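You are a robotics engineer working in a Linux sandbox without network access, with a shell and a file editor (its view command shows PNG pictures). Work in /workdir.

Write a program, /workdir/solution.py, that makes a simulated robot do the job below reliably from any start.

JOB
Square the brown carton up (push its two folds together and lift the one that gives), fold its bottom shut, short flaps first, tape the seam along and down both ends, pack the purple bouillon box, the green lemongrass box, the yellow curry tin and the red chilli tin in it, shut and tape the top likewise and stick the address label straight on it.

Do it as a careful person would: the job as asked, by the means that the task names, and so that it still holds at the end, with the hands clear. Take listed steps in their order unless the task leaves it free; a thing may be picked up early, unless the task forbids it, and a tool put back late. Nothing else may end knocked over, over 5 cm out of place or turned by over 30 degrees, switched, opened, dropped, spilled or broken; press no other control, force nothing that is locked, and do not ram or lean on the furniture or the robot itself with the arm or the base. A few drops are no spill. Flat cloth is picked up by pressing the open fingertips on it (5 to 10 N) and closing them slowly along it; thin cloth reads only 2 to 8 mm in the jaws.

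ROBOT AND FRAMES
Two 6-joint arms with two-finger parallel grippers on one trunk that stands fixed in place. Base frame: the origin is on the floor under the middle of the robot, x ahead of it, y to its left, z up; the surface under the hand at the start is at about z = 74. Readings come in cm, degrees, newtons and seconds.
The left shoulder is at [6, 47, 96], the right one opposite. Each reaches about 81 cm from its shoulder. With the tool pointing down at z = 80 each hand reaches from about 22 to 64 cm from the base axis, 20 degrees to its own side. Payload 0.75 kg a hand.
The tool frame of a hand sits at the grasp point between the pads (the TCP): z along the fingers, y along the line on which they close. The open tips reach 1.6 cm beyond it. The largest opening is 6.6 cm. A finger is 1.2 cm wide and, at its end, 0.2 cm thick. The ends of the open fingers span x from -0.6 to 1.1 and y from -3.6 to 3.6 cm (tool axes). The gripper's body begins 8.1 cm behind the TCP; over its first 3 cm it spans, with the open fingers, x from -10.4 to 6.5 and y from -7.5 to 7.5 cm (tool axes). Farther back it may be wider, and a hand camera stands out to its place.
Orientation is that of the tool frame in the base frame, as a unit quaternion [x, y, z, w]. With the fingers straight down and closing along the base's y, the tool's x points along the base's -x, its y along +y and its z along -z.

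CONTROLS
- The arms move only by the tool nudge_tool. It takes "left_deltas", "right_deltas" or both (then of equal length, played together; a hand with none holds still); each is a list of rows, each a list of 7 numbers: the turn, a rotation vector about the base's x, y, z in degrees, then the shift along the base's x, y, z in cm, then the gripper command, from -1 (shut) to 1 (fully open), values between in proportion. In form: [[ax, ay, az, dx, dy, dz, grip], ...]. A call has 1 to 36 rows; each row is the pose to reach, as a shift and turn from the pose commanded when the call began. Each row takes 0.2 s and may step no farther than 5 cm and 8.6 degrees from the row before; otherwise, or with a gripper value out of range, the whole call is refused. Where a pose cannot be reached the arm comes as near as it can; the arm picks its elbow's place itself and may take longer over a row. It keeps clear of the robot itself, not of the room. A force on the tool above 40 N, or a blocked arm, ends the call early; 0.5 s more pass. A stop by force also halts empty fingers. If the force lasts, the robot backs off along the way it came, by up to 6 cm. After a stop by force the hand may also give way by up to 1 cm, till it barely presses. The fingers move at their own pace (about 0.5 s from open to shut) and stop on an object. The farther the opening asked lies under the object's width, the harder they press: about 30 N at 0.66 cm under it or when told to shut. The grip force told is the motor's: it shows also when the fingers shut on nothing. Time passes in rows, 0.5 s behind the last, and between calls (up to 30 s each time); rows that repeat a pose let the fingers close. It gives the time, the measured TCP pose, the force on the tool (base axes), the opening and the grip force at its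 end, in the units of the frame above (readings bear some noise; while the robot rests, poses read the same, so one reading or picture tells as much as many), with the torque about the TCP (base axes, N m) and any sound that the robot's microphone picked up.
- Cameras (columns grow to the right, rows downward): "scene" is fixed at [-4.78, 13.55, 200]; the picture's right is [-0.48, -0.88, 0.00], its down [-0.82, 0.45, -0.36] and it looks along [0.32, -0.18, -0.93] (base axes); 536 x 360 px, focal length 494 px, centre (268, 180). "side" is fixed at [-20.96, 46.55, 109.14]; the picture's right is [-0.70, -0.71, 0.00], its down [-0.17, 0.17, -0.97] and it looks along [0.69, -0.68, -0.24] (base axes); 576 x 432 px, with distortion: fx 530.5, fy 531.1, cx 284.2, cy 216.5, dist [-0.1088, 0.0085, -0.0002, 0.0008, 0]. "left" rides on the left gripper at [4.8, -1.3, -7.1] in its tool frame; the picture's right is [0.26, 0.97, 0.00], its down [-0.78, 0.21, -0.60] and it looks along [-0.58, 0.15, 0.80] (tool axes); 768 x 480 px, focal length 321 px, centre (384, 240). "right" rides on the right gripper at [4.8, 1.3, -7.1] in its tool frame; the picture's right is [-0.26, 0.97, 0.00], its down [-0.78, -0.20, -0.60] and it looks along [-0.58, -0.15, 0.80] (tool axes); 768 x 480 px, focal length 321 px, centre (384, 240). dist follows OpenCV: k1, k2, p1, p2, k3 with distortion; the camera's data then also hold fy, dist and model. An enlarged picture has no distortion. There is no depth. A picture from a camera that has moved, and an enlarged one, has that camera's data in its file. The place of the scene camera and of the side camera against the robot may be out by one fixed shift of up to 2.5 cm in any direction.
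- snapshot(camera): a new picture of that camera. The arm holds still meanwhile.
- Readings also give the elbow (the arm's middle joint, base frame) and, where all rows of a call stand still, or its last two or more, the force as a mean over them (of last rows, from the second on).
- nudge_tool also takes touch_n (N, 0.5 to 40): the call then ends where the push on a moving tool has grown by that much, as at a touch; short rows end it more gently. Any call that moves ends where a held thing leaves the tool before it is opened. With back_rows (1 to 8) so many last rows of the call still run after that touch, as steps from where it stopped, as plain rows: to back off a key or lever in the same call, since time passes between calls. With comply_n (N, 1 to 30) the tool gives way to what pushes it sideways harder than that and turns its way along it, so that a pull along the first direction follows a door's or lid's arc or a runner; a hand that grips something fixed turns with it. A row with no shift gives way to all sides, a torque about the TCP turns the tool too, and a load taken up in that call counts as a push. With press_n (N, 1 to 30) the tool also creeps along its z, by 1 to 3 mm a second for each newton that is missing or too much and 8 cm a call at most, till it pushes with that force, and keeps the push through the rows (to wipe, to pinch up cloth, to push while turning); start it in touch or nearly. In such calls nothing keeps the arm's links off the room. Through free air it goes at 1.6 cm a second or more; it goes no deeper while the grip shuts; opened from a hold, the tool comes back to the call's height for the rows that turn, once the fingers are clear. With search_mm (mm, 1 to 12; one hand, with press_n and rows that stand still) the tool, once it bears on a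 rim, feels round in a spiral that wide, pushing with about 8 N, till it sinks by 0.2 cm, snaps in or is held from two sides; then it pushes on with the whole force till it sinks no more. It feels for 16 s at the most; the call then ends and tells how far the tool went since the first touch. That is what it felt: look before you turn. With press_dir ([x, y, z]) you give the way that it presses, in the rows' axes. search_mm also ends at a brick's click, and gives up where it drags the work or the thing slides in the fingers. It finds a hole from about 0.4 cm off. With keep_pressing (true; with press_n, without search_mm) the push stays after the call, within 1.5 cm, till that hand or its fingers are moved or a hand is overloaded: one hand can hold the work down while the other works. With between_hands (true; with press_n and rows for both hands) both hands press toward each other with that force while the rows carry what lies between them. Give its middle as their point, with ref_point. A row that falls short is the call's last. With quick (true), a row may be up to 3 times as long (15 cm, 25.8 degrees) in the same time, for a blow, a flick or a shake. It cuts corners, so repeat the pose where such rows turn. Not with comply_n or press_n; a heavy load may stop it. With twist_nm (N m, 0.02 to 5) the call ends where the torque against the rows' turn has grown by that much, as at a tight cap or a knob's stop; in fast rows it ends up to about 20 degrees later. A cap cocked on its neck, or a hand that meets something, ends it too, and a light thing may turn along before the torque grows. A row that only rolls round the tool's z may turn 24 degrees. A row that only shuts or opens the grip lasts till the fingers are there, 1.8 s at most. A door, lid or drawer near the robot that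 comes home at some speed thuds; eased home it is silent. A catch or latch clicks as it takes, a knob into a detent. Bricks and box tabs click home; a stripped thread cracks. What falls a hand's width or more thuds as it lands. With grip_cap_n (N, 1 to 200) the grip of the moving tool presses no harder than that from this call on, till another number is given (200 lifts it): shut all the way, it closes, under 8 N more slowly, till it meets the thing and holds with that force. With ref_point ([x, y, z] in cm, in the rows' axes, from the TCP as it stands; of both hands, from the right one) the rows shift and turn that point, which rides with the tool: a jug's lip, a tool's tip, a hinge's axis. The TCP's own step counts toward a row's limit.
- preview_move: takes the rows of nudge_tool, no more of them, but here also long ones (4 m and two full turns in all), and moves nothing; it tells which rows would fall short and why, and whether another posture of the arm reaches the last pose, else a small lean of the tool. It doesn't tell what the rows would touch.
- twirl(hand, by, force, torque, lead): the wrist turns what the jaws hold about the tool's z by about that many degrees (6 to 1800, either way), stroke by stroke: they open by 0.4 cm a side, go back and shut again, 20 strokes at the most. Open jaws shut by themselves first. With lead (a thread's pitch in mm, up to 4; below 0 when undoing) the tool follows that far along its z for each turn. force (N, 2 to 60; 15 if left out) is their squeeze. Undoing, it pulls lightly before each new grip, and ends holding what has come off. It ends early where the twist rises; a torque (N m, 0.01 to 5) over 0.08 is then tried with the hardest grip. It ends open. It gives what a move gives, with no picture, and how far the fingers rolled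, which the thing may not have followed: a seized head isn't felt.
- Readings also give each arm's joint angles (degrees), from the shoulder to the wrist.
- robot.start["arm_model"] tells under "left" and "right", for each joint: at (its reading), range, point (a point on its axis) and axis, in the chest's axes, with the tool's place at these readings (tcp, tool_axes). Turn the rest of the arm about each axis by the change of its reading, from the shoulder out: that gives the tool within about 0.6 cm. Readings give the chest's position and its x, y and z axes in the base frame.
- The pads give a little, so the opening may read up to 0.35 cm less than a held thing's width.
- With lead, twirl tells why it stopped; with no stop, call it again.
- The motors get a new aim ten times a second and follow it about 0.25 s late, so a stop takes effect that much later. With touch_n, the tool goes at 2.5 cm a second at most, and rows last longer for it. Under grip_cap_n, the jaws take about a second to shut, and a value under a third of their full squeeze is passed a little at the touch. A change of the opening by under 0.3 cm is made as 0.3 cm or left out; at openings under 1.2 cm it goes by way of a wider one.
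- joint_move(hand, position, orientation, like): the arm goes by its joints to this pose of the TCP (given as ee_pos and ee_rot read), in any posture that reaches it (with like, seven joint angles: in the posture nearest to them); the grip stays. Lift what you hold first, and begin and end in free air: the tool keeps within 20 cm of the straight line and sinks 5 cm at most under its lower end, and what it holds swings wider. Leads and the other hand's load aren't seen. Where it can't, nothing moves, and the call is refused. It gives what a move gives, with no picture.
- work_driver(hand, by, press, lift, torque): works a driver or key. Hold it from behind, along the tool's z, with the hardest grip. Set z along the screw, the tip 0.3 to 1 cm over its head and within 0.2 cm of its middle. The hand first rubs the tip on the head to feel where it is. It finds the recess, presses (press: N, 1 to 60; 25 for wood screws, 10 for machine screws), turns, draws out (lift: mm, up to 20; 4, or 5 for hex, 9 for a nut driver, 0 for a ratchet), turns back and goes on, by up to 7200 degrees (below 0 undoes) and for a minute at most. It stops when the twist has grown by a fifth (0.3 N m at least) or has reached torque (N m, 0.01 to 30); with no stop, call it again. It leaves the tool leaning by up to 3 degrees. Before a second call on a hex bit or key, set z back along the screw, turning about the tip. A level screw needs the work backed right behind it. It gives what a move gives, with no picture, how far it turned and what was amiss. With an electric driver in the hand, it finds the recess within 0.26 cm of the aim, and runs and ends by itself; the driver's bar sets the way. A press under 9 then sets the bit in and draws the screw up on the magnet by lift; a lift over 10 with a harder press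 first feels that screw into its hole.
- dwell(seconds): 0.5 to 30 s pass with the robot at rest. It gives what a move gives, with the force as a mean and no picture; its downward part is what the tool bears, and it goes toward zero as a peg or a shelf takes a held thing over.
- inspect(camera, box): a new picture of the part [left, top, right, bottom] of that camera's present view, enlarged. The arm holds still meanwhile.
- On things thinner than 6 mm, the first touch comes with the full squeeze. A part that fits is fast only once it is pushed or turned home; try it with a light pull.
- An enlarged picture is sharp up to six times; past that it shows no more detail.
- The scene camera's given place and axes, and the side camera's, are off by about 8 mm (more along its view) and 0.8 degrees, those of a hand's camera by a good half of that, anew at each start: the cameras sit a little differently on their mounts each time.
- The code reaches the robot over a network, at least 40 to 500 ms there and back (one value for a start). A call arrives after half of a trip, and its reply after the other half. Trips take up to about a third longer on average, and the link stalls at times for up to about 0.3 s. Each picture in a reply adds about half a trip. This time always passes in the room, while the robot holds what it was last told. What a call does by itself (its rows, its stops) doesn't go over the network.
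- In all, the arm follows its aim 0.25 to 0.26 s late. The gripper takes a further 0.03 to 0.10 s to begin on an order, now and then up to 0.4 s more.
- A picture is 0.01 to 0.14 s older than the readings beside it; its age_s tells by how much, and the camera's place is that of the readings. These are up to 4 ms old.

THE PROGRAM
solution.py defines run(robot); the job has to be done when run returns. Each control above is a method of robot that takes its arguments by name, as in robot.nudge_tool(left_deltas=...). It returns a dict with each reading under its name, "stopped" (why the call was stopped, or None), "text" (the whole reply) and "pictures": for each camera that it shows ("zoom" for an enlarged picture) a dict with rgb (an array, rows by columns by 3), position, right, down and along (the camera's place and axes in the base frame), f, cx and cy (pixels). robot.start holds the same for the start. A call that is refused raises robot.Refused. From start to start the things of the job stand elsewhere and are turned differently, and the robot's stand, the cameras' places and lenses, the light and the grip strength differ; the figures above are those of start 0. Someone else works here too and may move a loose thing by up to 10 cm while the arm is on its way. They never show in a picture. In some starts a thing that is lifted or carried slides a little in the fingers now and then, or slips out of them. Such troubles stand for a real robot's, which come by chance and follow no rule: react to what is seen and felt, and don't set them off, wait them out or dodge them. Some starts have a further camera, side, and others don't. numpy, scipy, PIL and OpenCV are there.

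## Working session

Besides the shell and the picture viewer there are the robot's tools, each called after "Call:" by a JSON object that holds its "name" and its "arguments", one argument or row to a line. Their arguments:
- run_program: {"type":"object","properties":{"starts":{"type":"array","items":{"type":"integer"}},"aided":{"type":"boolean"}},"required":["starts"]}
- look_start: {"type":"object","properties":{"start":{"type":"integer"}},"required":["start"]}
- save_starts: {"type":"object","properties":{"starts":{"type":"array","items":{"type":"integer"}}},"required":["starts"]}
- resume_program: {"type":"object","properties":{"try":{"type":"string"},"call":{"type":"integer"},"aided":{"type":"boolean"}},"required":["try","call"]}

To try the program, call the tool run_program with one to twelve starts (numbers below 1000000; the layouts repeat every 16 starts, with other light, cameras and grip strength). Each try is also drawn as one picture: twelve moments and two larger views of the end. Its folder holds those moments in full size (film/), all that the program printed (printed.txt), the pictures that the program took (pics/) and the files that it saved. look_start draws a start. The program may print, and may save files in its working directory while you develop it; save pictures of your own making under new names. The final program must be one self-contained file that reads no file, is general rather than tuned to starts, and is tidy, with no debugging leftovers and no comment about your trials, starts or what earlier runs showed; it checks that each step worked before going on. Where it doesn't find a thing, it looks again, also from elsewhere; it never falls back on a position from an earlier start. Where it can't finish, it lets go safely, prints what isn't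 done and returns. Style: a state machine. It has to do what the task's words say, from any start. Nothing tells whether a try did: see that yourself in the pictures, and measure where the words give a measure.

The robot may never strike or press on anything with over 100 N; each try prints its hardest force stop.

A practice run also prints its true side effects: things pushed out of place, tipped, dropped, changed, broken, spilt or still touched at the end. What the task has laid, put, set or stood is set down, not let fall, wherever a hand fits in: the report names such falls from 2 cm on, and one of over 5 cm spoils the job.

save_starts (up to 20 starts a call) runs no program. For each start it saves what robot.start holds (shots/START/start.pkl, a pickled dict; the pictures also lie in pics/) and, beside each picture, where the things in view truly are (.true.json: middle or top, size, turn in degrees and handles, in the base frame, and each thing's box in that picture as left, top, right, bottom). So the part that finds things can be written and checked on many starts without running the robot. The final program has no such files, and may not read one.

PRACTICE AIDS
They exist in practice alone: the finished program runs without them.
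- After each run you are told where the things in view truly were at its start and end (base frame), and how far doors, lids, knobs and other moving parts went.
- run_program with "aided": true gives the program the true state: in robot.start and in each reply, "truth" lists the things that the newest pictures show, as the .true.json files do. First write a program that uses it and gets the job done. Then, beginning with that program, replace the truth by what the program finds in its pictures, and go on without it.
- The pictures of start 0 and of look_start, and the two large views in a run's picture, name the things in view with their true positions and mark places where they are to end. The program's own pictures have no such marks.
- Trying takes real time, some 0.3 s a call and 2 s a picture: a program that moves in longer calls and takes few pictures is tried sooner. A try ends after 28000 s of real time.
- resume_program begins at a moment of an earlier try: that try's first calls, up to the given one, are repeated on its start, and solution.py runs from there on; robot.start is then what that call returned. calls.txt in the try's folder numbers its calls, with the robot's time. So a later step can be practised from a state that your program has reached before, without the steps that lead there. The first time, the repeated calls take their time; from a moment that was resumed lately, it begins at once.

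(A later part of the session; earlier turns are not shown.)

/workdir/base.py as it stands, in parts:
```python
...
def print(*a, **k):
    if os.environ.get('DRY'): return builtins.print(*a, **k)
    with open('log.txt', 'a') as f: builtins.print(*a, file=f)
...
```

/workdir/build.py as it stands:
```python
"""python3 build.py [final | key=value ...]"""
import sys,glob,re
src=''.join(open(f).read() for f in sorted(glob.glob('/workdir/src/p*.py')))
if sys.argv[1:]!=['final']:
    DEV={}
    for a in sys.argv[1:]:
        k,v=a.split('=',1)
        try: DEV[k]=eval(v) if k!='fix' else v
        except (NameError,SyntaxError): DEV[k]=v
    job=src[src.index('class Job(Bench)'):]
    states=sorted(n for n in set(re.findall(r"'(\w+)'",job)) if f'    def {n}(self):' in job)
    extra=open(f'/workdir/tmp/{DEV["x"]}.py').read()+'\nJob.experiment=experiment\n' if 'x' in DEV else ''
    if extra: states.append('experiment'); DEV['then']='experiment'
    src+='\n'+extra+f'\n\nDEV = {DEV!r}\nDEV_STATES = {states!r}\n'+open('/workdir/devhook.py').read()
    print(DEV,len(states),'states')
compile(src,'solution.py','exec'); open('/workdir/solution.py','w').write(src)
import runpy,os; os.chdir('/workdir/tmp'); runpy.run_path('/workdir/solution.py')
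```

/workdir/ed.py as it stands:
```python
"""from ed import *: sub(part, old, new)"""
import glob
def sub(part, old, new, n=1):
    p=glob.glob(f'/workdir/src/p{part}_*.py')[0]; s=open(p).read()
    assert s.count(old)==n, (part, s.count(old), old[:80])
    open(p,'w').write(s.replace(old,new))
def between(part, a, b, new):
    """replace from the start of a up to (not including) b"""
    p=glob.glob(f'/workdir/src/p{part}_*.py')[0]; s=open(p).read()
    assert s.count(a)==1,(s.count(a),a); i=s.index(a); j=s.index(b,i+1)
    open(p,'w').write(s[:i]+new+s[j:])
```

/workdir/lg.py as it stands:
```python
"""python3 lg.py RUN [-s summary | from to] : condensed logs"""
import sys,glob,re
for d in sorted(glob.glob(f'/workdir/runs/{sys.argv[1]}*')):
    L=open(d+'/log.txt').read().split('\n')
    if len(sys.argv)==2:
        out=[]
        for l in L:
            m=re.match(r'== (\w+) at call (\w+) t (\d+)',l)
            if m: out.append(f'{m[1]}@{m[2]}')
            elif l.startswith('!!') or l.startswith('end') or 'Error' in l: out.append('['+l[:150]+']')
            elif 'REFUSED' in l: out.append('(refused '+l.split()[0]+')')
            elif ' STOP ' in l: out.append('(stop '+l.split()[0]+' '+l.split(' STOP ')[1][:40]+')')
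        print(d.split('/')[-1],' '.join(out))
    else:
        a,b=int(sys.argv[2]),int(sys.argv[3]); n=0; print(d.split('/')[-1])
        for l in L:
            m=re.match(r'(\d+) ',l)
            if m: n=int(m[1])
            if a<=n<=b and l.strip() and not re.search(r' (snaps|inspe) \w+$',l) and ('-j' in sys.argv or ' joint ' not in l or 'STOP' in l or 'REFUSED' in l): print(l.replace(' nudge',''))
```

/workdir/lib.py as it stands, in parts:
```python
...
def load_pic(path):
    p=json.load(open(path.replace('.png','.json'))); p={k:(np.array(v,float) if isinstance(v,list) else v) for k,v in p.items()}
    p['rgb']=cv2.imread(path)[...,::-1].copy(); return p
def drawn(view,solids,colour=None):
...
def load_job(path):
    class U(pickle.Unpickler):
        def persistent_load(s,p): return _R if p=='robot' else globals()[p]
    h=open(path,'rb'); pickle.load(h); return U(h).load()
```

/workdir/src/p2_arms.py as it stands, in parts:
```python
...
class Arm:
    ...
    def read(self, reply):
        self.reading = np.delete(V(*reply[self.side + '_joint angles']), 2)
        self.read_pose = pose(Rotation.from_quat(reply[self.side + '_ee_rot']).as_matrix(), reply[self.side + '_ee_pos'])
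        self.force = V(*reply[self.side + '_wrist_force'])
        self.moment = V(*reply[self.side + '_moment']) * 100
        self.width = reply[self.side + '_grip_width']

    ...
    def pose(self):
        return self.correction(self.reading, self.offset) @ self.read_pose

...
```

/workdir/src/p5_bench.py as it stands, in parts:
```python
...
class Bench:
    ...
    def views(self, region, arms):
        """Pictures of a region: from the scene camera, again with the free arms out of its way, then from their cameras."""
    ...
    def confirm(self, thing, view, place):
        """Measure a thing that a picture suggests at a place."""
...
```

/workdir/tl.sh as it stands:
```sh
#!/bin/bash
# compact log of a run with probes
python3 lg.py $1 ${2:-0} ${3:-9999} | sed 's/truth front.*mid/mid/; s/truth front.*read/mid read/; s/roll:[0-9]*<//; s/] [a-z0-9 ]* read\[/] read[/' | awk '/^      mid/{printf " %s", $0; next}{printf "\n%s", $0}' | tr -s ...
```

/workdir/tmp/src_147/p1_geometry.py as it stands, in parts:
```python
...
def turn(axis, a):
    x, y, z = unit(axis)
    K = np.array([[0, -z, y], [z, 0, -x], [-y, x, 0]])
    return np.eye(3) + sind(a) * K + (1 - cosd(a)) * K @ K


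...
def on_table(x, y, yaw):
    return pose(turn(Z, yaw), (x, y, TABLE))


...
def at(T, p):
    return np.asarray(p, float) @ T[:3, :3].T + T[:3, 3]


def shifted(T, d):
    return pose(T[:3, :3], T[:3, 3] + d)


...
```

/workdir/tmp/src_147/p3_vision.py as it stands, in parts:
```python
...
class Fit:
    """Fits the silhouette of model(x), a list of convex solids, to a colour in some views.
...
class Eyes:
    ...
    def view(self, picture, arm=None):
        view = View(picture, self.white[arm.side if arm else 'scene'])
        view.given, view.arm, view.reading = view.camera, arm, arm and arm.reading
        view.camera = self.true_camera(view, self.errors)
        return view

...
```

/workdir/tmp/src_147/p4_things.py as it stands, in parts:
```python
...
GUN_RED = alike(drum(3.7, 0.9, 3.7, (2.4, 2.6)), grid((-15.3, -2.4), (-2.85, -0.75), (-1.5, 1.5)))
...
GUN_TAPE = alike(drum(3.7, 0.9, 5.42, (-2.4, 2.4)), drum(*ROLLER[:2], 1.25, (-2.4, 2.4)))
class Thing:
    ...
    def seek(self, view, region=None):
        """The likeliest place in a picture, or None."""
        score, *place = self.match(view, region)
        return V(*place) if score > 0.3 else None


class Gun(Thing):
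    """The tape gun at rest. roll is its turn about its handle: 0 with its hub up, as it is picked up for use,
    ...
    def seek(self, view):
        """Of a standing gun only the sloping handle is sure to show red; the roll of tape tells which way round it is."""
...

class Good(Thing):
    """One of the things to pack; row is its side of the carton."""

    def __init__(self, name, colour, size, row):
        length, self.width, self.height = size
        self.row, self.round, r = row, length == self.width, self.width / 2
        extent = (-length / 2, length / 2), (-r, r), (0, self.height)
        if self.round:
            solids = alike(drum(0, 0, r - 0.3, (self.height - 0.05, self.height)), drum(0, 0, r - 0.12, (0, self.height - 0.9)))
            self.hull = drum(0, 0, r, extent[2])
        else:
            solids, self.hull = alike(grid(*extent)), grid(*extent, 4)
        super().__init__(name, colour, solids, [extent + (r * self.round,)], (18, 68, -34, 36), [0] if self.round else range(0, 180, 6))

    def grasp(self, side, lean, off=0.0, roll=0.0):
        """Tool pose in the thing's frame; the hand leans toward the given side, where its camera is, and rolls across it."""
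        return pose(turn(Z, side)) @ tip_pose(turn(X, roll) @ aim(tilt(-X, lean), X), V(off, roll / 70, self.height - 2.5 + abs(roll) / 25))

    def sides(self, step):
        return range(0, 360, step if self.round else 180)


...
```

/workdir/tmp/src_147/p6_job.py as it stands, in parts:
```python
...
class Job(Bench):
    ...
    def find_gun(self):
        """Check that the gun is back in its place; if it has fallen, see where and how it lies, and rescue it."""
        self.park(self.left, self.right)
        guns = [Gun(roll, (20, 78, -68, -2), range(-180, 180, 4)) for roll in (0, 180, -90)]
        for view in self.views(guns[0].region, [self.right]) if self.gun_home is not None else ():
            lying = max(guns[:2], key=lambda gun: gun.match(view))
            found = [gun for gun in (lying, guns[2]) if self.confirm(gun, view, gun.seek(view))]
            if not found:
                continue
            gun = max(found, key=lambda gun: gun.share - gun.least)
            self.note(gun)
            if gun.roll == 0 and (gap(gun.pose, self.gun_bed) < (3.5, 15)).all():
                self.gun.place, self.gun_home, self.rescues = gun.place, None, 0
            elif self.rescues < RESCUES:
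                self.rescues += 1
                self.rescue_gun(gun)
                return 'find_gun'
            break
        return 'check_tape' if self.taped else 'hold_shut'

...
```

View /workdir/tmp/m.png

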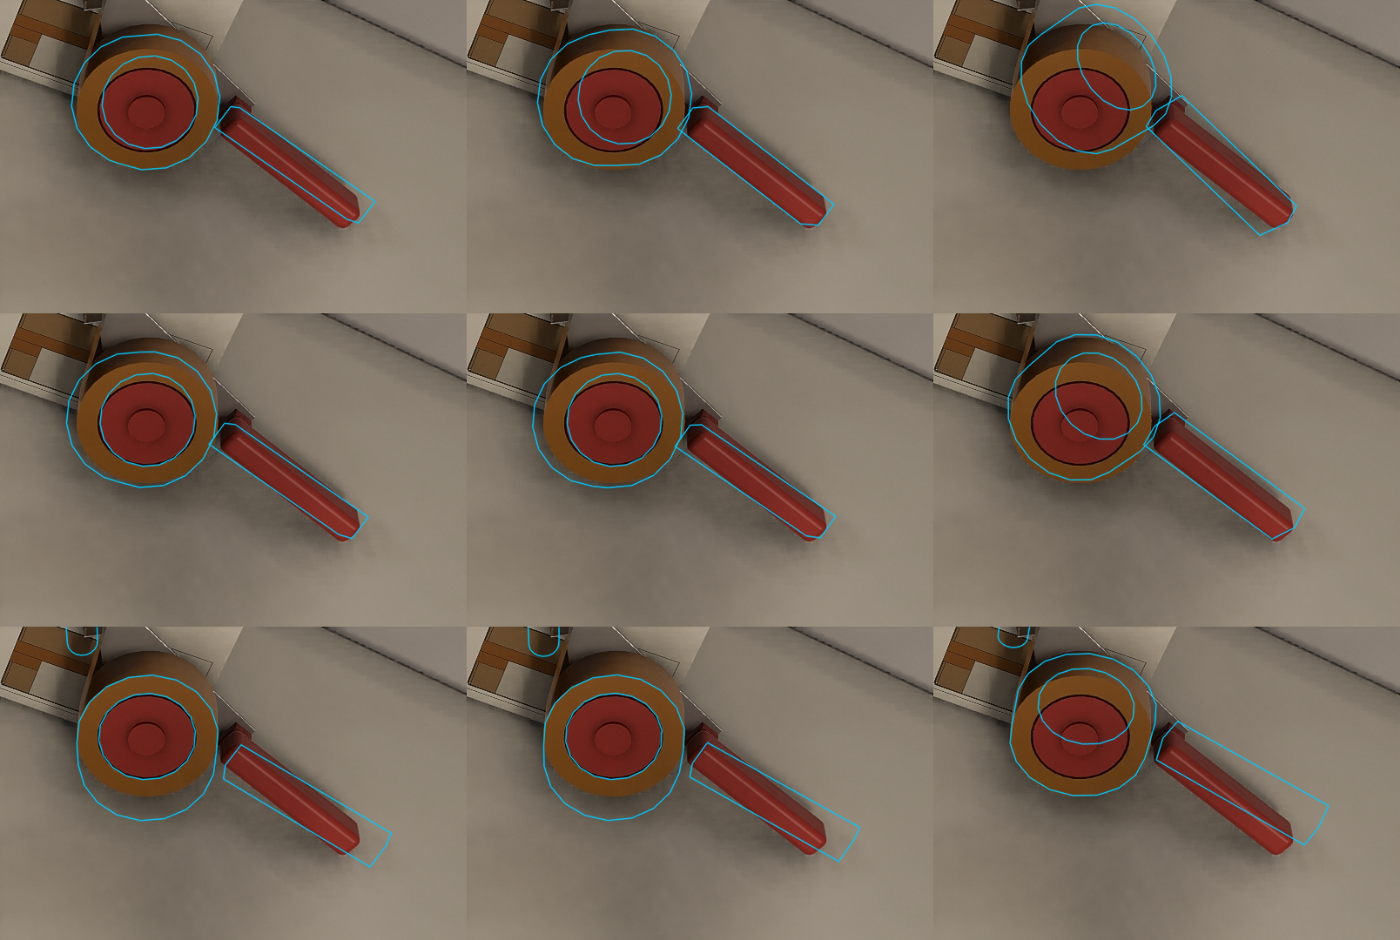

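```bash
cd /workdir && cat > tmp/ask.py <<'EOF'
from lib import *
R='runs/147_start156/'
job=load_job(R+'job_628.8_find_gun.pkl')
wide=job.eyes.view(load_pic(R+'pics/394_scene.png')); close=job.eyes.view(load_pic(R+'pics/395_zoom.png'))
gun=Gun(0,(20,78,-68,-2),range(-180,180,4)); place=gun.seek(wide); print(place)
hull=np.vstack([GUN_RED[1],*GUN_TAPE])
def propped(x):
    T=on_table(*x[:3])@pose(turn(Y,x[3])@turn(X,x[4]))
    return shifted(T,Z*(at(on_table(0,0,0)@gun.rest,hull)[:,2].min()-at(T@gun.rest,hull)[:,2].min()))
t=time.time()
res=[]
model=lambda x:at(propped(x),gun.solids)
seen=model(np.r_[place,0,0]).mean((0,1)); ray=seen-close.camera[:3,3]
for a,p,r in product((-12,0,12),(-30,-15,0,15),range(-75,76,25)):
    x=np.r_[place+(0,0,a),p,r]; d=seen-model(x).mean((0,1)); x[:2]+=(d-ray*d[2]/ray[2])[:2]
    f=Fit([close],'red',model,x,(1,1,6,8,10),12)
    res.append((f.share,f.x,a,p,r,np.sqrt(np.diag(f.cov))))
res.sort(key=lambda r:-r[0])
print(time.time()-t)
for r in res[:16]: print(r)
ims=[drawn(close,list(model(r[1]))+list(at(propped(r[1])@gun.rest,GUN_TAPE))) for r in (res[0],res[5])]
cv2.imwrite('tmp/m.png',cv2.resize(np.hstack(ims),(1400,470)))
EOF
PYTHONPATH=.:$PYTHONPATH python3 tmp/ask.py
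```

```text
[ 69.33 -40.67  80.  ]
1.3375673294067383
(np.float64(0.946969696969697), array([ 71.8 , -39.63,  89.03, -19.69, -51.11]), 0, -30, -50, array([0.11, 0.09, 0.52, 0.74, 1.09]))
(np.float64(0.946969696969697), array([ 71.81, -39.63,  89.01, -19.63, -51.08]), 12, -15, -50, array([0.11, 0.09, 0.52, 0.74, 1.09]))
(np.float64(0.9398496240601504), array([ 71.74, -39.59,  89.2 , -19.88, -50.66]), 0, -30, -25, array([0.11, 0.09, 0.52, 0.74, 1.1 ]))
(np.float64(0.9398496240601504), array([ 71.8 , -39.61,  89.16, -19.92, -51.55]), 12, -30, -75, array([0.11, 0.09, 0.51, 0.73, 1.09]))
(np.float64(0.9398496240601504), array([ 71.75, -39.59,  89.25, -19.95, -51.07]), 12, -30, -50, array([0.11, 0.09, 0.52, 0.74, 1.09]))
(np.float64(0.9393939393939394), array([ 71.81, -39.64,  88.97, -19.51, -50.91]), 12, 0, -50, array([0.12, 0.09, 0.52, 0.75, 1.09]))
(np.float64(0.9323308270676691), array([ 71.92, -39.72,  88.57, -19.08, -51.45]), 0, -15, -75, array([0.12, 0.09, 0.54, 0.8 , 1.11]))
(np.float64(0.9323308270676691), array([ 71.83, -39.64,  89.  , -19.67, -51.49]), 12, -15, -75, array([0.12, 0.09, 0.53, 0.76, 1.1 ]))
(np.float64(0.9318181818181818), array([ 71.98, -39.78,  88.28, -18.75, -51.48]), -12, -15, -75, array([0.12, 0.09, 0.54, 0.81, 1.13]))
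(np.float64(0.9318181818181818), array([ 71.85, -39.66,  88.91, -19.6 , -51.54]), 0, -30, -75, array([0.11, 0.09, 0.51, 0.74, 1.1 ]))
(np.float64(0.9318181818181818), array([ 71.91, -39.72,  88.55, -19.04, -51.29]), 0, 0, -75, array([0.12, 0.09, 0.54, 0.8 , 1.12]))
(np.float64(0.9318181818181818), array([ 71.84, -39.65,  88.93, -19.53, -51.34]), 12, 0, -75, array([0.11, 0.09, 0.52, 0.74, 1.1 ]))
(np.float64(0.9242424242424242), array([ 71.87, -39.69,  88.7 , -19.26, -51.07]), -12, -30, -50, array([0.12, 0.09, 0.54, 0.78, 1.1 ]))
(np.float64(0.9242424242424242), array([ 71.86, -39.69,  88.72, -19.23, -51.02]), 0, -15, -50, array([0.12, 0.09, 0.54, 0.78, 1.1 ]))
(np.float64(0.9022556390977443), array([ 71.87, -39.7 ,  88.55, -19.01, -50.6 ]), -12, -15, -25, array([0.12, 0.09, 0.54, 0.79, 1.12]))
(np.float64(0.8888888888888888), array([ 72.  , -39.77,  88.41, -18.99, -51.61]), -12, -30, -75, array([0.07, 0.07, 0.5 , 0.72, 1.14]))
```

View /workdir/tmp/m.png

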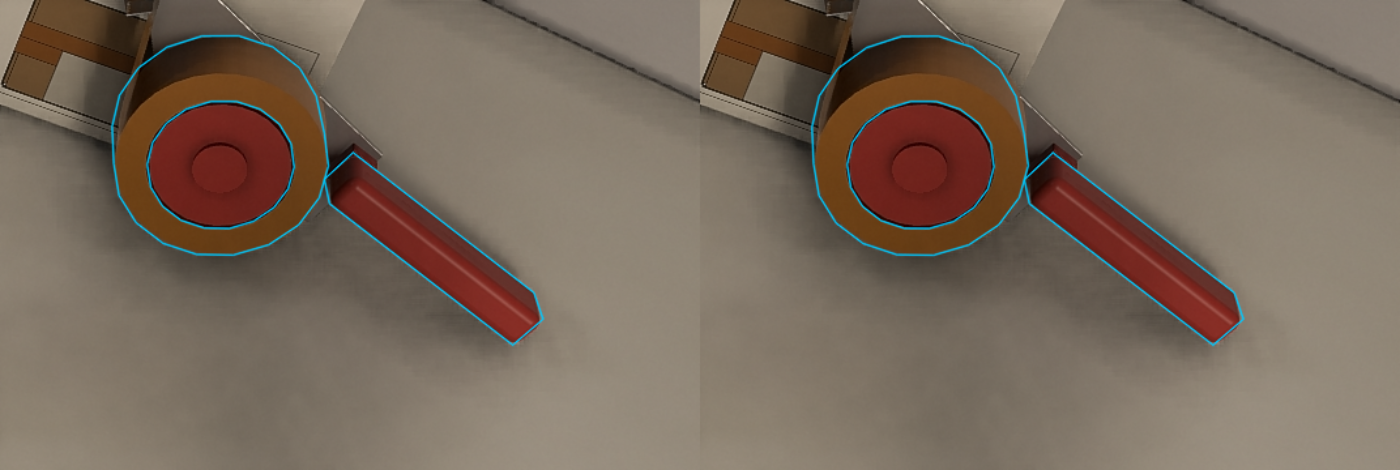

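```bash
cd /workdir && python3 - <<'EOF'
from ed import *
sub(4,'''class Good(Thing):''','''class LeaningGun(Gun):
    """A fallen gun that shows its hub, but leans on something; slant holds its pitch and roll."""

    def __init__(self, region, yaws):
        super().__init__(0, region, yaws)
        self.roll, self.slant, self.hull = None, (0, 0), at(self.rest, np.vstack([GUN_RED[1], *GUN_TAPE]))

    def posed(self, place):
        x, y, yaw, pitch, roll = np.r_[place, self.slant][:5]
        T = pose(turn(Y, pitch) @ turn(X, roll))
        return on_table(x, y, yaw) @ shifted(T, Z * (self.hull[:, 2].min() - at(T, self.hull)[:, 2].min()))

    def fit(self, views, place, *how):
        if self.place is not None:
            return super().fit(views, place, *how)
        model = lambda x: at(self.posed(x), self.solids)
        seen, fits = model(place).mean((0, 1)), []
        ray = seen - views[0].camera[:3, 3]
        for yaw, *slant in product((-12, 0, 12), (-35, -18, 0, 15), range(-75, 76, 25)):
            start = np.r_[place + Z * yaw, slant]
            miss = seen - model(start).mean((0, 1))
            start[:2] += (miss - ray * miss[2] / ray[2])[:2]
            fits.append(Fit(views, self.colour, model, start, (1, 1, 6, 8, 10), 12))
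        best = max(fits, key=lambda fit: fit.share * fit.count)
        if best.share > 0.72 and best.count > 60:
            self.place, self.slant = best.x[:3], best.x[3:]
        return self.place is not None


class Good(Thing):''')
sub(6,'''        guns = [Gun(roll, (20, 78, -68, -2), range(-180, 180, 4)) for roll in (0, 180, -90)]
''','''        sought = (20, 78, -68, -2), range(-180, 180, 4)
        guns, leaning = [Gun(roll, *sought) for roll in (0, 180, -90)], LeaningGun(*sought)
''')
sub(6,'''            if not found:
                continue
            gun = max(found, key=lambda gun: gun.share - gun.least)
''','''            if not (found or self.confirm(leaning, view, leaning.seek(view))):
                continue
            gun = max(found, key=lambda gun: gun.share - gun.least, default=leaning)
''')
EOF
python3 build.py src=147_start156 call=308 stop=tape troubles=4; cat tmp/fx_drops.py
```

```text
{'src': '147_start156', 'call': 308, 'stop': 'tape', 'troubles': 4} 20 states
# ---- test fixture (development only): let the gun go at a random row of its way, several times
_mv, _hs = Hands.play, Job.hold_shut
def play(self, paths, jaws=None, **how):
    j = _tap.job
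    if how.get('carrying') and j.gun_home is not None and j.armed and _where().split(':')[0] == j.armed and len(paths[self.right]) > 25:
        path = paths[self.right]; k = int(j.dice.integers(3, len(path))); j.armed = None
        rows = path[:k + 2] + [path[min(k + 1, len(path) - 1)]] * 6
        _mv(self, {self.right: rows}, {self.right: [0] * k + [3.2]}, loaded=True)
        raise Trouble(f'TEST DROP {j.drops} row {k} of {len(path)}')
    _mv(self, paths, jaws, **how)
_fg = Job.fetch_gun
def fetch_gun(self):
    if not hasattr(self, 'dice'): self.dice, self.drops = np.random.default_rng(int(self.label.place[1] * 1000) % 9973), 0
    self.drops += 1; self.done = 2 + self.drops % 2
    self.armed = ('fetch_gun', 'lay_gun')[int(self.dice.integers(2))]
    return _fg(self)
def tape(self):
    self.roll((-14, 14, 25), cm=3, deg=6) if 0 else None
    return 'return_gun'
def hold_shut(self):
    if self.gun_home is not None: print(f'LOST at drop {self.drops}'); raise _Stop
    if self.drops >= 4: print('ALL RESCUED'); raise _Stop
    return _hs(self)
Job.armed = None
Hands.play, Job.fetch_gun, Job.tape, Job.hold_shut = play, fetch_gun, tape, hold_shut
```

Call:
{"name": "resume_program", "arguments": {
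  "try": "147_start156",
  "call": 308,
  "aided": true
}}

```text
start 156: the program ran to its end; ended at 607 s after 48 calls; force stops 0; side effects: kit carton back bottom is still touched; kit carton front bottom is still touched; kit gun is still touched; picture: runs/148_start156/film.png
truly, at the start (base frame, cm): brown carton middle [44.7, -16.9, 74.2], turned -100.0 degrees; purple bouillon box middle [27.9, 3.5, 75.6], turned -11.0 degrees; brown carton inside top [40.3, -16.2, 81.8], turned -100.0 degrees; green lemongrass box middle [28.2, 14.9, 75.7], turned -58.0 degrees; yellow curry tin middle [42.8, 3.0, 75.9], turned -108.0 degrees; red chilli tin middle [41.8, 12.6, 75.8], turned 168.0 degrees; address label middle [52.9, 11.5, 81.5], turned -93.0 degrees; brown carton back wall middle [42.2, -31.7, 75.1], turned to 178.0 degrees (shut 90.0, open 0.0); brown carton back bottom flap middle [33.4, -30.2, 75.1], turned to 0.0 degrees (shut 90.0, open 0.0); brown carton right wall middle [41.6, -35.2, 74.4], turned to 2.0 degrees (shut 90.0, open 0.0); brown carton right bottom flap middle [33.2, -33.8, 74.4], turned to -0.0 degrees (shut 90.0, open 0.0); brown carton back top flap middle [50.9, -33.2, 75.1], turned to 0.0 degrees (shut 90.0, open 0.0); brown carton front bottom flap middle [35.9, -15.5, 74.2], turned to 0.0 degrees (shut 90.0, open 0.0); brown carton left wall middle [45.2, -13.5, 74.8], turned to 2.0 degrees (shut 90.0, open 0.0); brown carton left bottom flap middle [36.9, -12.1, 74.8], turned to 0.0 degrees (shut 90.0, open 0.0); brown carton right top flap middle [50.0, -36.6, 74.4], turned to -0.0 degrees (shut 90.0, open 0.0)
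truly, at the end (base frame, cm): brown carton middle [34.6, -20.4, 86.6], turned -39.0 degrees; purple bouillon box middle [28.4, 3.6, 75.6], turned 30.0 degrees; brown carton inside top [39.5, -14.5, 91.1], turned -39.0 degrees; green lemongrass box middle [28.2, 14.9, 75.7], turned -58.0 degrees; yellow curry tin middle [41.6, 4.8, 75.9], turned -106.0 degrees; red chilli tin middle [41.8, 12.6, 75.8], turned 168.0 degrees; address label middle [52.9, 11.5, 81.5], turned -93.0 degrees; brown carton left bottom flap middle [33.9, -10.1, 91.2], turned to 92.0 degrees (shut 90.0, open 0.0); brown carton front bottom flap middle [37.1, -17.5, 91.7], turned to 90.4 degrees (shut 90.0, open 0.0); brown carton left wall middle [31.1, -7.6, 86.6], turned to 87.4 degrees (shut 90.0, open 0.0); red tape gun middle [55.7, -28.0, 108.1], turned -44.0 degrees; brown carton back bottom flap middle [42.4, -11.9, 91.7], turned to 90.5 degrees (shut 90.0, open 0.0); brown carton back wall middle [44.9, -8.9, 86.6], turned to 92.6 degrees (shut 90.0, open 0.0); brown carton right bottom flap middle [45.6, -19.2, 90.9], turned to 95.7 degrees (shut 90.0, open 0.0); brown carton left top flap middle [31.1, -7.6, 78.2], turned to -0.0 degrees (shut 90.0, open 0.0); brown carton front top flap middle [34.7, -20.3, 77.8], turned to 1.9 degrees (shut 90.0, open 0.0)
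truly, parts that move: brown carton back wall turns from 90 (shut) to 0 (open) degrees: 178 at the start, 45 to 178 on the way, 92.6 at the end; brown carton back bottom flap turns from 90 (shut) to 0 (open) degrees: 0 at the start, -17.2 to 90.5 on the way, 90.5 at the end; brown carton right wall turns from 90 (shut) to 0 (open) degrees: 2 at the start, 2 to 88.6 on the way, 87.4 at the end; brown carton right bottom flap turns from 90 (shut) to 0 (open) degrees: -0 at the start, -1 to 157.7 on the way, 95.7 at the end; brown carton back top flap turns from 90 (shut) to 0 (open) degrees: 0 at the start, -0.1 to 1.3 on the way, 0.3 at the end; brown carton front bottom flap turns from 90 (shut) to 0 (open) degrees: 0 at the start, -1.5 to 90.4 on the way, 90.4 at the end; brown carton left wall turns from 90 (shut) to 0 (open) degrees: 2 at the start, 2 to 135 on the way, 87.4 at the end; brown carton left bottom flap turns from 90 (shut) to 0 (open) degrees: 0 at the start, 0 to 152.1 on the way, 92 at the end
```

```bash
cd /workdir && ./tl.sh 148_start156 0 999 170 | head -60
```

```text
148_start156
resumed /workdir/runs/147_start156/job_509.8_find_gun.pkl [ 0. 0. -0.]
== find_gun at call 308 t 0 cpu 1
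 fit 310_001 red share 0.39 n 54 x[69.6 -41. 85.9] sd 0.09 | tin [41.8, 12.6, 75.8] 168.0 t0
 fit 311_002 red share 0.48 n 39 x[71.6 -40.6 90.1] sd 0.16 | tin [41.8, 12.6, 75.8] 168.0 t0
 fit 312_003 red share 0.92 n 121 x[71.9 -39.7 88.6 -19.3 -51.7] sd 0.15 | tin [41.8, 12.6, 75.8] 168.0 t0
 fit 312_004 red share 0.94 n 123 x[71.8 -39.6 88.9 -19.6 -51. ] sd 0.14 | tin [41.8, 12.6, 75.8] 168.0 t0
 fit 312_005 red share 0.92 n 121 x[71.8 -39.6 89. -19.6 -50.7] sd 0.15 | tin [41.8, 12.6, 75.8] 168.0 t0
 fit 312_006 red share 0.14 n 19 x[66.2 -38.2 69.2 -28. -8.3] sd 0.68 | tin [41.8, 12.6, 75.8] 168.0 t0
 fit 312_007 red share 0.11 n 14 x[64.2 -37.6 68.3 -26.7 16.6] sd 0.53 | tin [41.8, 12.6, 75.8] 168.0 t0
 fit 312_008 red share 0.01 n 1 x[63.4 -38.2 68. -36. 51.3] sd 1.29 | tin [41.8, 12.6, 75.8] 168.0 t0
 fit 312_009 red share 0.02 n 3 x[62.7 -39.1 67.2 -36.6 71.5] sd 0.94 | tin [41.8, 12.6, 75.8] 168.0 t0
 fit 312_010 red share 0.93 n 124 x[72. -39.8 88.3 -18.7 -51.6] sd 0.16 | tin [41.8, 12.6, 75.8] 168.0 t0
 fit 312_011 red share 0.94 n 125 x[71.9 -39.7 88.7 -19.2 -51. ] sd 0.15 | tin [41.8, 12.6, 75.8] 168.0 t0
 fit 312_012 red share 0.91 n 121 x[71.9 -39.7 88.5 -18.9 -50.6] sd 0.18 | tin [41.8, 12.6, 75.8] 168.0 t0
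 fit 312_013 red share 0.21 n 28 x[68. -39.9 69.7 -11. -5.8] sd 0.85 | tin [41.8, 12.6, 75.8] 168.0 t0
 fit 312_014 red share 0.22 n 30 x[66.8 -39.7 66.9 -10.1 6. ] sd 0.68 | tin [41.8, 12.6, 75.8] 168.0 t0
 fit 312_015 red share 0.08 n 10 x[65. -38.1 68.6 -14.6 44.9] sd 0.81 | tin [41.8, 12.6, 75.8] 168.0 t0
 fit 312_016 red share 0.00 n 0 x[64.6 -39. 68. -18. 75. ] sd 1.41 | tin [41.8, 12.6, 75.8] 168.0 t0
 fit 312_017 red share 0.84 n 113 x[71.8 -40.2 85.4 -14.6 -50.2] sd 0.22 | tin [41.8, 12.6, 75.8] 168.0 t0
 fit 312_018 red share 0.72 n 98 x[70.9 -41.5 76.5 -1.3 -46.2] sd 0.43 | tin [41.8, 12.6, 75.8] 168.0 t0
 fit 312_019 red share 0.56 n 76 x[69.6 -42. 74. 8.9 -25.3] sd 0.37 | tin [41.8, 12.6, 75.8] 168.0 t0
 fit 312_020 red share 0.38 n 53 x[68.5 -41.7 70.5 7. -11.8] sd 0.38 | tin [41.8, 12.6, 75.8] 168.0 t0
 fit 312_021 red share 0.33 n 46 x[68.1 -41.6 65.3 5.4 -9.1] sd 0.40 | tin [41.8, 12.6, 75.8] 168.0 t0
 fit 312_022 red share 0.07 n 9 x[65.2 -38.9 69.5 1.9 46.9] sd 0.85 | tin [41.8, 12.6, 75.8] 168.0 t0
 fit 312_023 red share 0.07 n 9 x[64.3 -38.5 69.3 -3.7 75.1] sd 0.88 | tin [41.8, 12.6, 75.8] 168.0 t0
 fit 312_024 red share 0.67 n 91 x[70.4 -42.1 71.7 6.1 -45.8] sd 0.40 | tin [41.8, 12.6, 75.8] 168.0 t0
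 fit 312_025 red share 0.69 n 94 x[70.4 -42.1 71.6 6.4 -45.3] sd 0.35 | tin [41.8, 12.6, 75.8] 168.0 t0
 fit 312_026 red share 0.57 n 77 x[69.1 -42.3 71.4 13.4 -24.4] sd 0.31 | tin [41.8, 12.6, 75.8] 168.0 t0
 fit 312_027 red share 0.54 n 74 x[68.7 -42.1 75.9 12.6 -12.5] sd 0.28 | tin [41.8, 12.6, 75.8] 168.0 t0
 fit 312_028 red share 0.27 n 36 x[65.3 -41.7 72.1 18.5 8.4] sd 0.63 | tin [41.8, 12.6, 75.8] 168.0 t0
 fit 312_029 red share 0.10 n 12 x[62.9 -39.4 71. 21.1 43.6] sd 0.68 | tin [41.8, 12.6, 75.8] 168.0 t0
 fit 312_030 red share 0.09 n 11 x[61.9 -38.6 68.5 12.9 77.4] sd 0.81 | tin [41.8, 12.6, 75.8] 168.0 t0
 fit 312_031 red share 0.94 n 125 x[71.8 -39.6 89. -19.7 -51.6] sd 0.14 | tin [41.8, 12.6, 75.8] 168.0 t0
 fit 312_032 red share 0.93 n 124 x[71.8 -39.6 89.1 -19.8 -51.1] sd 0.14 | tin [41.8, 12.6, 75.8] 168.0 t0
 fit 312_033 red share 0.93 n 124 x[71.7 -39.6 89.3 -20. -50.7] sd 0.15 | tin [41.8, 12.6, 75.8] 168.0 t0
 fit 312_034 red share 0.19 n 25 x[66.5 -38.1 75.8 -28.2 -12.2] sd 0.71 | tin [41.8, 12.6, 75.8] 168.0 t0
 fit 312_035 red share 0.15 n 18 x[63.5 -38.6 80.5 -27.2 15.6] sd 0.69 | tin [41.8, 12.6, 75.8] 168.0 t0
 fit 312_036 red share 0.05 n 6 x[62.2 -38.4 80.5 -31.7 49.5] sd 1.24 | tin [41.8, 12.6, 75.8] 168.0 t0
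 fit 312_037 red share 0.04 n 5 x[61.6 -40.6 78.2 -37.8 67.7] sd 0.84 | tin [41.8, 12.6, 75.8] 168.0 t0
 fit 312_038 red share 0.95 n 125 x[71.9 -39.7 88.7 -19.2 -51.5] sd 0.15 | tin [41.8, 12.6, 75.8] 168.0 t0
 fit 312_039 red share 0.95 n 124 x[71.9 -39.7 88.7 -19.3 -51.1] sd 0.15 | tin [41.8, 12.6, 75.8] 168.0 t0
 fit 312_040 red share 0.58 n 76 x[70.7 -39.6 88.1 -13.4 -25.8] sd 0.23 | tin [41.8, 12.6, 75.8] 168.0 t0
 fit 312_041 red share 0.33 n 45 x[69.2 -40.2 83.1 -7.3 -7.4] sd 0.67 | tin [41.8, 12.6, 75.8] 168.0 t0
 fit 312_042 red share 0.13 n 17 x[65.5 -39.1 83.2 -18.1 13.3] sd 0.85 | tin [41.8, 12.6, 75.8] 168.0 t0
 fit 312_043 red share 0.06 n 7 x[64.3 -39.2 80.6 -18.3 50.5] sd 1.26 | tin [41.8, 12.6, 75.8] 168.0 t0
 fit 312_044 red share 0.14 n 18 x[63.1 -39.9 83.3 -10.3 91.6] sd 0.84 | tin [41.8, 12.6, 75.8] 168.0 t0
 fit 312_045 red share 0.93 n 124 x[71.9 -39.7 88.4 -18.9 -51.3] sd 0.16 | tin [41.8, 12.6, 75.8] 168.0 t0
 fit 312_046 red share 0.84 n 113 x[71.8 -40.1 86.1 -15.5 -50. ] sd 0.21 | tin [41.8, 12.6, 75.8] 168.0 t0
 fit 312_047 red share 0.52 n 70 x[70.4 -40.8 81.7 -3.1 -24.6] sd 0.35 | tin [41.8, 12.6, 75.8] 168.0 t0
 fit 312_048 red share 0.49 n 66 x[70.2 -40.9 81.9 -1.4 -20.4] sd 0.31 | tin [41.8, 12.6, 75.8] 168.0 t0
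 fit 312_049 red share 0.51 n 71 x[68.7 -41.8 78.1 10.2 -8.2] sd 0.45 | tin [41.8, 12.6, 75.8] 168.0 t0
 fit 312_050 red share 0.21 n 29 x[65.5 -41.2 79.7 9.9 21.4] sd 0.62 | tin [41.8, 12.6, 75.8] 168.0 t0
 fit 312_051 red share 0.09 n 11 x[63.9 -39.5 82.8 0. 75.7] sd 0.86 | tin [41.8, 12.6, 75.8] 168.0 t0
 fit 312_052 red share 0.76 n 104 x[71.5 -40.6 83.4 -11.6 -49.4] sd 0.33 | tin [41.8, 12.6, 75.8] 168.0 t0
 fit 312_053 red share 0.71 n 96 x[70.7 -41.8 74.6 2. -45.8] sd 0.44 | tin [41.8, 12.6, 75.8] 168.0 t0
 fit 312_054 red share 0.59 n 80 x[69.1 -42.2 73.6 12.1 -21. ] sd 0.32 | tin [41.8, 12.6, 75.8] 168.0 t0
 fit 312_055 red share 0.53 n 73 x[68.5 -42.1 76.2 13. -10.3] sd 0.45 | tin [41.8, 12.6, 75.8] 168.0 t0
 fit 312_056 red share 0.50 n 70 x[67.7 -42.1 75.8 15. -6.9] sd 0.46 | tin [41.8, 12.6, 75.8] 168.0 t0
```

```bash
cd /workdir && ./tl.sh 148_start156 0 999 170 | grep -v "fit 312" | head -40; grep -n "class Fit\|_Fit\|def _fit" -A12 dev*.py 2>/dev/null | head -40
```

```text
148_start156
resumed /workdir/runs/147_start156/job_509.8_find_gun.pkl [ 0. 0. -0.]
== find_gun at call 308 t 0 cpu 1
 fit 310_001 red share 0.39 n 54 x[69.6 -41. 85.9] sd 0.09 | tin [41.8, 12.6, 75.8] 168.0 t0
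 fit 311_002 red share 0.48 n 39 x[71.6 -40.6 90.1] sd 0.16 | tin [41.8, 12.6, 75.8] 168.0 t0
 fit 313_087 card share 0.89 n 263 x[39.9 -15. -39.7 87. 90. 90. 90. 90. 3.1 0.3 2.9 1.8] sd 0.04
 truth front[34.6 -20.4 86.6] yaw -39.0 tilt 90 
314 518s rescue_gun:2052<find_gun:2008 R1 tip[32.6 -69.7 104.8] lag[0.1 -0.1 0.1] a0 F[0 -2 -4] w5.00
 fit 316_088 red share 0.96 n 55 x[71.6 -39.7 89.1] sd 0.27 | tin [41.8, 12.6, 75.8] 168.0 t0 | gun [70.0, -39.8, 79.3] 88.0 t56
 fit 317_089 red share 0.91 n 158 x[71.8 -39.6 88.9] sd 0.06 | tin [41.8, 12.6, 75.8] 168.0 t0 | gun [70.0, -39.8, 79.3] 88.0 t56
318 525s rescue_gun:2057<find_gun:2008 R7 tip[71.5 -50.7 76.5] lag[0.1 -0 0.2] a0 F[-7 1 4] w5.00
319 526s rescue_gun:2058<find_gun:2008 R2 tip[71.8 -50.7 76.8] lag[-0.1 -0.1 -0.1] a1 F[-4 0 4] w2.45
320 534s rescue_gun:2067<find_gun:2008 R36 tip[43.9 -52 115.3] lag[-0.2 0.2 0.1] a0 F[-4 0 -6] w2.16
321 540s rescue_gun:2067<find_gun:2008 R25 tip[65.6 -54.9 102.8] lag[0.1 0.1 0.8] a1 F[-9 1 -6] w2.20
322 547s rescue_gun:2069<find_gun:2008 R31 tip[44 -55.4 76.1] lag[-0.5 0.2 -0.6] a1 F[-4 1 9] w2.16
323 549s rescue_gun:2069<find_gun:2008 R2 tip[44 -55.3 76.1] lag[-0.5 0.1 -0.6] a1 F[2 -1 -0] w4.97
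324 551s rescue_gun:2070<find_gun:2008 R5 tip[43.5 -55.2 86.6] lag[0 0 -0] a0 F[2 -1 -5] w4.97
== find_gun at call 324 t 551 cpu 5
 fit 327_090 red share 0.82 n 109 x[54.9 -53.1 1. ] sd 0.06 | tin [41.8, 12.6, 75.8] 168.0 t0
 fit 328_091 red share 0.33 n 27 x[54.8 -53.3 11.6] sd 0.16 | tin [41.8, 12.6, 75.8] 168.0 t0
== hold_shut at call 325 t 554 cpu 6
 fit 329_092 card share 0.89 n 266 x[39.9 -15. -39.7 87. 90. 90. 88.1 90. 3.1 0.4 2.9 1.8] sd 0.04
 truth front[34.6 -20.4 86.6] yaw -39.0 tilt 90 
330 559s hold_shut:2124 L1 tip[33.5 69.6 105.4] lag[0.2 -0 -0.1] a0 F[1 1 -4] w6.55
333 567s hold_shut:2126 L14 tip[35.5 -11.9 92.5] lag[-0.4 0.9 -3.3] a4 F[2 -7 19] w6.55
 fit 335_093 card share 0.90 n 433 x[39.9 -14.9 -39.9 87.3 90. 90. 90. 90. 2.9 0.1 2.9 2.3] sd 0.04 mid[39.8 -14.6 86.6] b90 f90 l92 r96 sq87
== fetch_gun at call 333 t 567 cpu 6
 fit 337_094 red share 0.81 n 107 x[55. -53.1 0.9] sd 0.06 | tin [41.8, 12.6, 75.8] 168.0 t0
338 572s fetch_gun:1821 R1 tip[32.6 -69.8 104.8] lag[0.1 -0 -0 ] a0 F[-1 0 -3] w6.59
 fit 340_095 red share 0.93 n 85 x[54.9 -53.4 1. ] sd 0.10 | tin [41.8, 12.6, 75.8] 168.0 t0 | gun [55.0, -52.9, 76.9] 2.0 t0
341 578s fetch_gun:1824 R7 tip[50.4 -55.3 75.6] lag[-0.3 0 -0.2] a0 F[1 -1 3] w6.59
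342 579s fetch_gun:1825 R2 tip[50.4 -55.4 75.6] lag[-0.2 0.1 -0.2] a0 F[2 -1 7] w2.16
343 587s fetch_gun:1831 R36 tip[44.2 -48 115.1] lag[-0.2 0.1 0.3] a1 F[10 0 2] w2.16
344 592s fetch_gun:1831 R21 tip[53.4 -28.6 112.2] lag[-0.1 0.2 0.9] a2 F[3 0 -2] w2.16
== hang_gun at call 344 t 592 cpu 7
345 595s hang_gun:1840 R7 tip[55.7 -26.3 111.5] lag[-0.1 0.1 0.9] a1 F[-9 -3 -9] w2.16
 fit 347_096 tape share 0.42 n 79 x[0.1 0. 0.5 -0.4 19.3 1.7] sd 0.19 roll [55.1 -31.2 104.6] roller [48.4 -30.2 94.7] | gun [55.0, -29.1, 107.9] -124.0 t70
348 597s hang_gun:1846 R2 tip[55.7 -26.3 111.5] lag[-0.1 0.1 0.9] a1 F[-5 -1 -6] w2.20
349 600s hang_gun:1847 R8 tip[53.2 -29.4 108.9] lag[-0.1 0.1 0.8] a1 F[0 0 -3] w2.20
75:def _fit2(self, views, colour, model, *a, **k):
76-    _fit(self, views, colour, model, *a, **k); _tap.fits += 1; tag = f'{_tap.n:03d}_{_tap.fits:03d}'
77-    line = f'    fit {tag} {colour} share {self.share:.2f} n {self.count}'
78-    if len(self.x) < 20:
79-        line += f' x{self.x} sd {np.sqrt(np.trace(self.cov[:2, :2])):.2f}'
80-        T = _tap.truth
81-        if colour == 'tape': S = model(self.x); line += f' roll {S[0].mean(0)} roller {S[1].mean(0)}'
82-        if colour == 'card': line += '\n      ' + _true_box()
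83-        for n, v in T.items():
84-            if colour != 'card' and (n.startswith(colour) and 'gun' not in n or colour in ('red', 'tape') and n == 'red tape gun' or colour == 'paper' and 'label' in n) and 'centre' in v: line += f" | {n.split()[-1]} {v['centre']} {v.get('yaw')} t{v.get('tilt')}"
85-    LOG(_re.sub(r'\[ +', '[', _re.sub(r'(?<=\S) +', ' ', line)))
86-    if len(self.x) < 20 or self.share < 0.8:
87-        for i, v in enumerate(views): cv2.imwrite(f'f{tag}_{i}.jpg', _drawn(v, model(self.x), colour), [cv2.IMWRITE_JPEG_QUALITY, 80])
```

View /workdir/runs/148_start156/film.png

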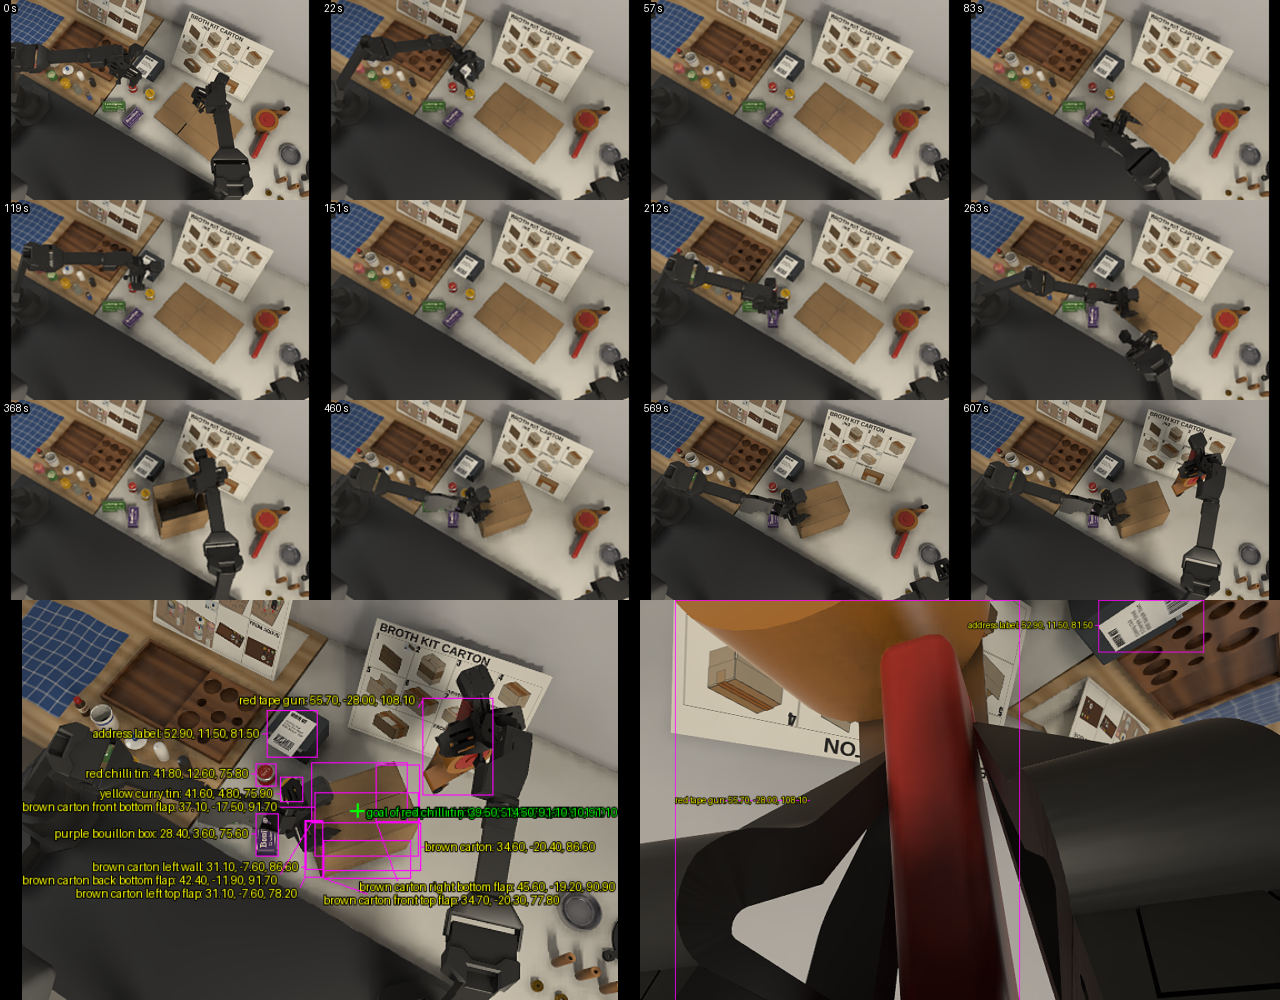

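```bash
cd /workdir && f=$(grep -l "_fit2" *.py | grep -v solution) && echo $f && python3 - <<EOF
s=open('$f').read()
s=s.replace("    line = f'    fit {tag} {colour} share","    if len(self.x) == 5 and self.share < 0.7: return\n    line = f'    fit {tag} {colour} share",1)
open('$f','w').write(s)
EOF
python3 build.py src=147_start150 call=96 stop=stand_up troubles=4
```

```text
devhook.py
{'src': '147_start150', 'call': 96, 'stop': 'stand_up', 'troubles': 4} 20 states
```

Call:
{"name": "resume_program", "arguments": {
  "try": "147_start150",
  "call": 96,
  "aided": true
}}

```text
start 150: the program ran to its end; ended at 165 s after 35 calls; force stops 0; side effects: none; picture: runs/149_start150/film.png
truly, at the start (base frame, cm): brown carton middle [37.5, -5.0, 74.2], turned -102.0 degrees; purple bouillon box middle [31.8, 18.1, 75.6], turned 37.0 degrees; brown carton inside top [33.2, -4.1, 81.8], turned -102.0 degrees; green lemongrass box middle [44.8, 26.2, 75.7], turned -152.0 degrees; yellow curry tin middle [45.3, 13.7, 75.9], turned 52.0 degrees; red chilli tin middle [55.3, 8.2, 75.8], turned 130.0 degrees; address label middle [60.6, 20.3, 81.5], turned -89.0 degrees; brown carton back wall middle [34.4, -19.7, 75.1], turned to 178.0 degrees (shut 90.0, open 0.0); brown carton back bottom flap middle [25.7, -17.9, 75.1], turned to 0.0 degrees (shut 90.0, open 0.0); brown carton left wall middle [38.2, -1.6, 74.8], turned to 2.0 degrees (shut 90.0, open 0.0); brown carton front bottom flap middle [28.8, -3.2, 74.2], turned to 0.0 degrees (shut 90.0, open 0.0); brown carton left bottom flap middle [29.9, 0.1, 74.8], turned to 0.0 degrees (shut 90.0, open 0.0); brown carton back top flap middle [43.1, -21.5, 75.1], turned to 0.0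 degrees (shut 90.0, open 0.0); blue toothpick holder middle [26.2, 38.5, 76.9], turned -90.0 degrees; brown carton front top flap middle [46.2, -6.9, 74.2], turned to 0.0 degrees (shut 90.0, open 0.0); brown carton left top flap middle [46.6, -3.3, 74.8], turned to 0.0 degrees (shut 90.0, open 0.0)
truly, at the end (base frame, cm): brown carton middle [45.7, -3.5, 74.2], turned -91.0 degrees; purple bouillon box middle [31.8, 18.1, 75.6], turned 37.0 degrees; brown carton inside top [41.2, -3.5, 81.8], turned -91.0 degrees; green lemongrass box middle [44.8, 26.2, 75.7], turned -152.0 degrees; yellow curry tin middle [45.3, 13.7, 75.9], turned 52.0 degrees; red chilli tin middle [61.1, 0.6, 75.8], turned 130.0 degrees; address label middle [60.6, 20.3, 81.5], turned -89.0 degrees; wooden leg middle [36.1, -69.4, 78.0], turned -90.0 degrees; wooden leg middle [36.1, -63.8, 78.0], turned -90.0 degrees; wooden leg middle [36.1, -75.0, 78.0], turned -90.0 degrees; wooden leg middle [36.1, -58.2, 78.0], turned -90.0 degrees; green dip pot middle [26.2, 62.2, 75.8], turned -90.0 degrees; thumb nut middle [29.1, -67.5, 74.6], turned -90.0 degrees; thumb nut middle [29.1, -61.9, 74.6], turned -90.0 degrees; snuffer lid middle [27.1, -75.4, 75.1], turned -90.0 degrees; broth cup lid middle [33.4, 58.0, 75.4], turned -90.0 degrees
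truly, parts that move: brown carton back wall turns from 90 (shut) to 0 (open) degrees: 178 at the start, 178 to 178 on the way, 178 at the end; brown carton back bottom flap turns from 90 (shut) to 0 (open) degrees: 0 at the start, 0 to 0 on the way, 0 at the end; brown carton left wall turns from 90 (shut) to 0 (open) degrees: 2 at the start, 2 to 2 on the way, 2 at the end; brown carton front bottom flap turns from 90 (shut) to 0 (open) degrees: 0 at the start, 0 to 0 on the way, 0 at the end; brown carton left bottom flap turns from 90 (shut) to 0 (open) degrees: 0 at the start, 0 to 0 on the way, 0 at the end; brown carton back top flap turns from 90 (shut) to 0 (open) degrees: 0 at the start, 0 to 0 on the way, 0 at the end; brown carton front top flap turns from 90 (shut) to 0 (open) degrees: 0 at the start, 0 to 0 on the way, 0 at the end; brown carton left top flap turns from 90 (shut) to 0 (open) degrees: 0 at the start, 0 to 0 on the way, 0 at the end
make_room: no free place for the goods
```

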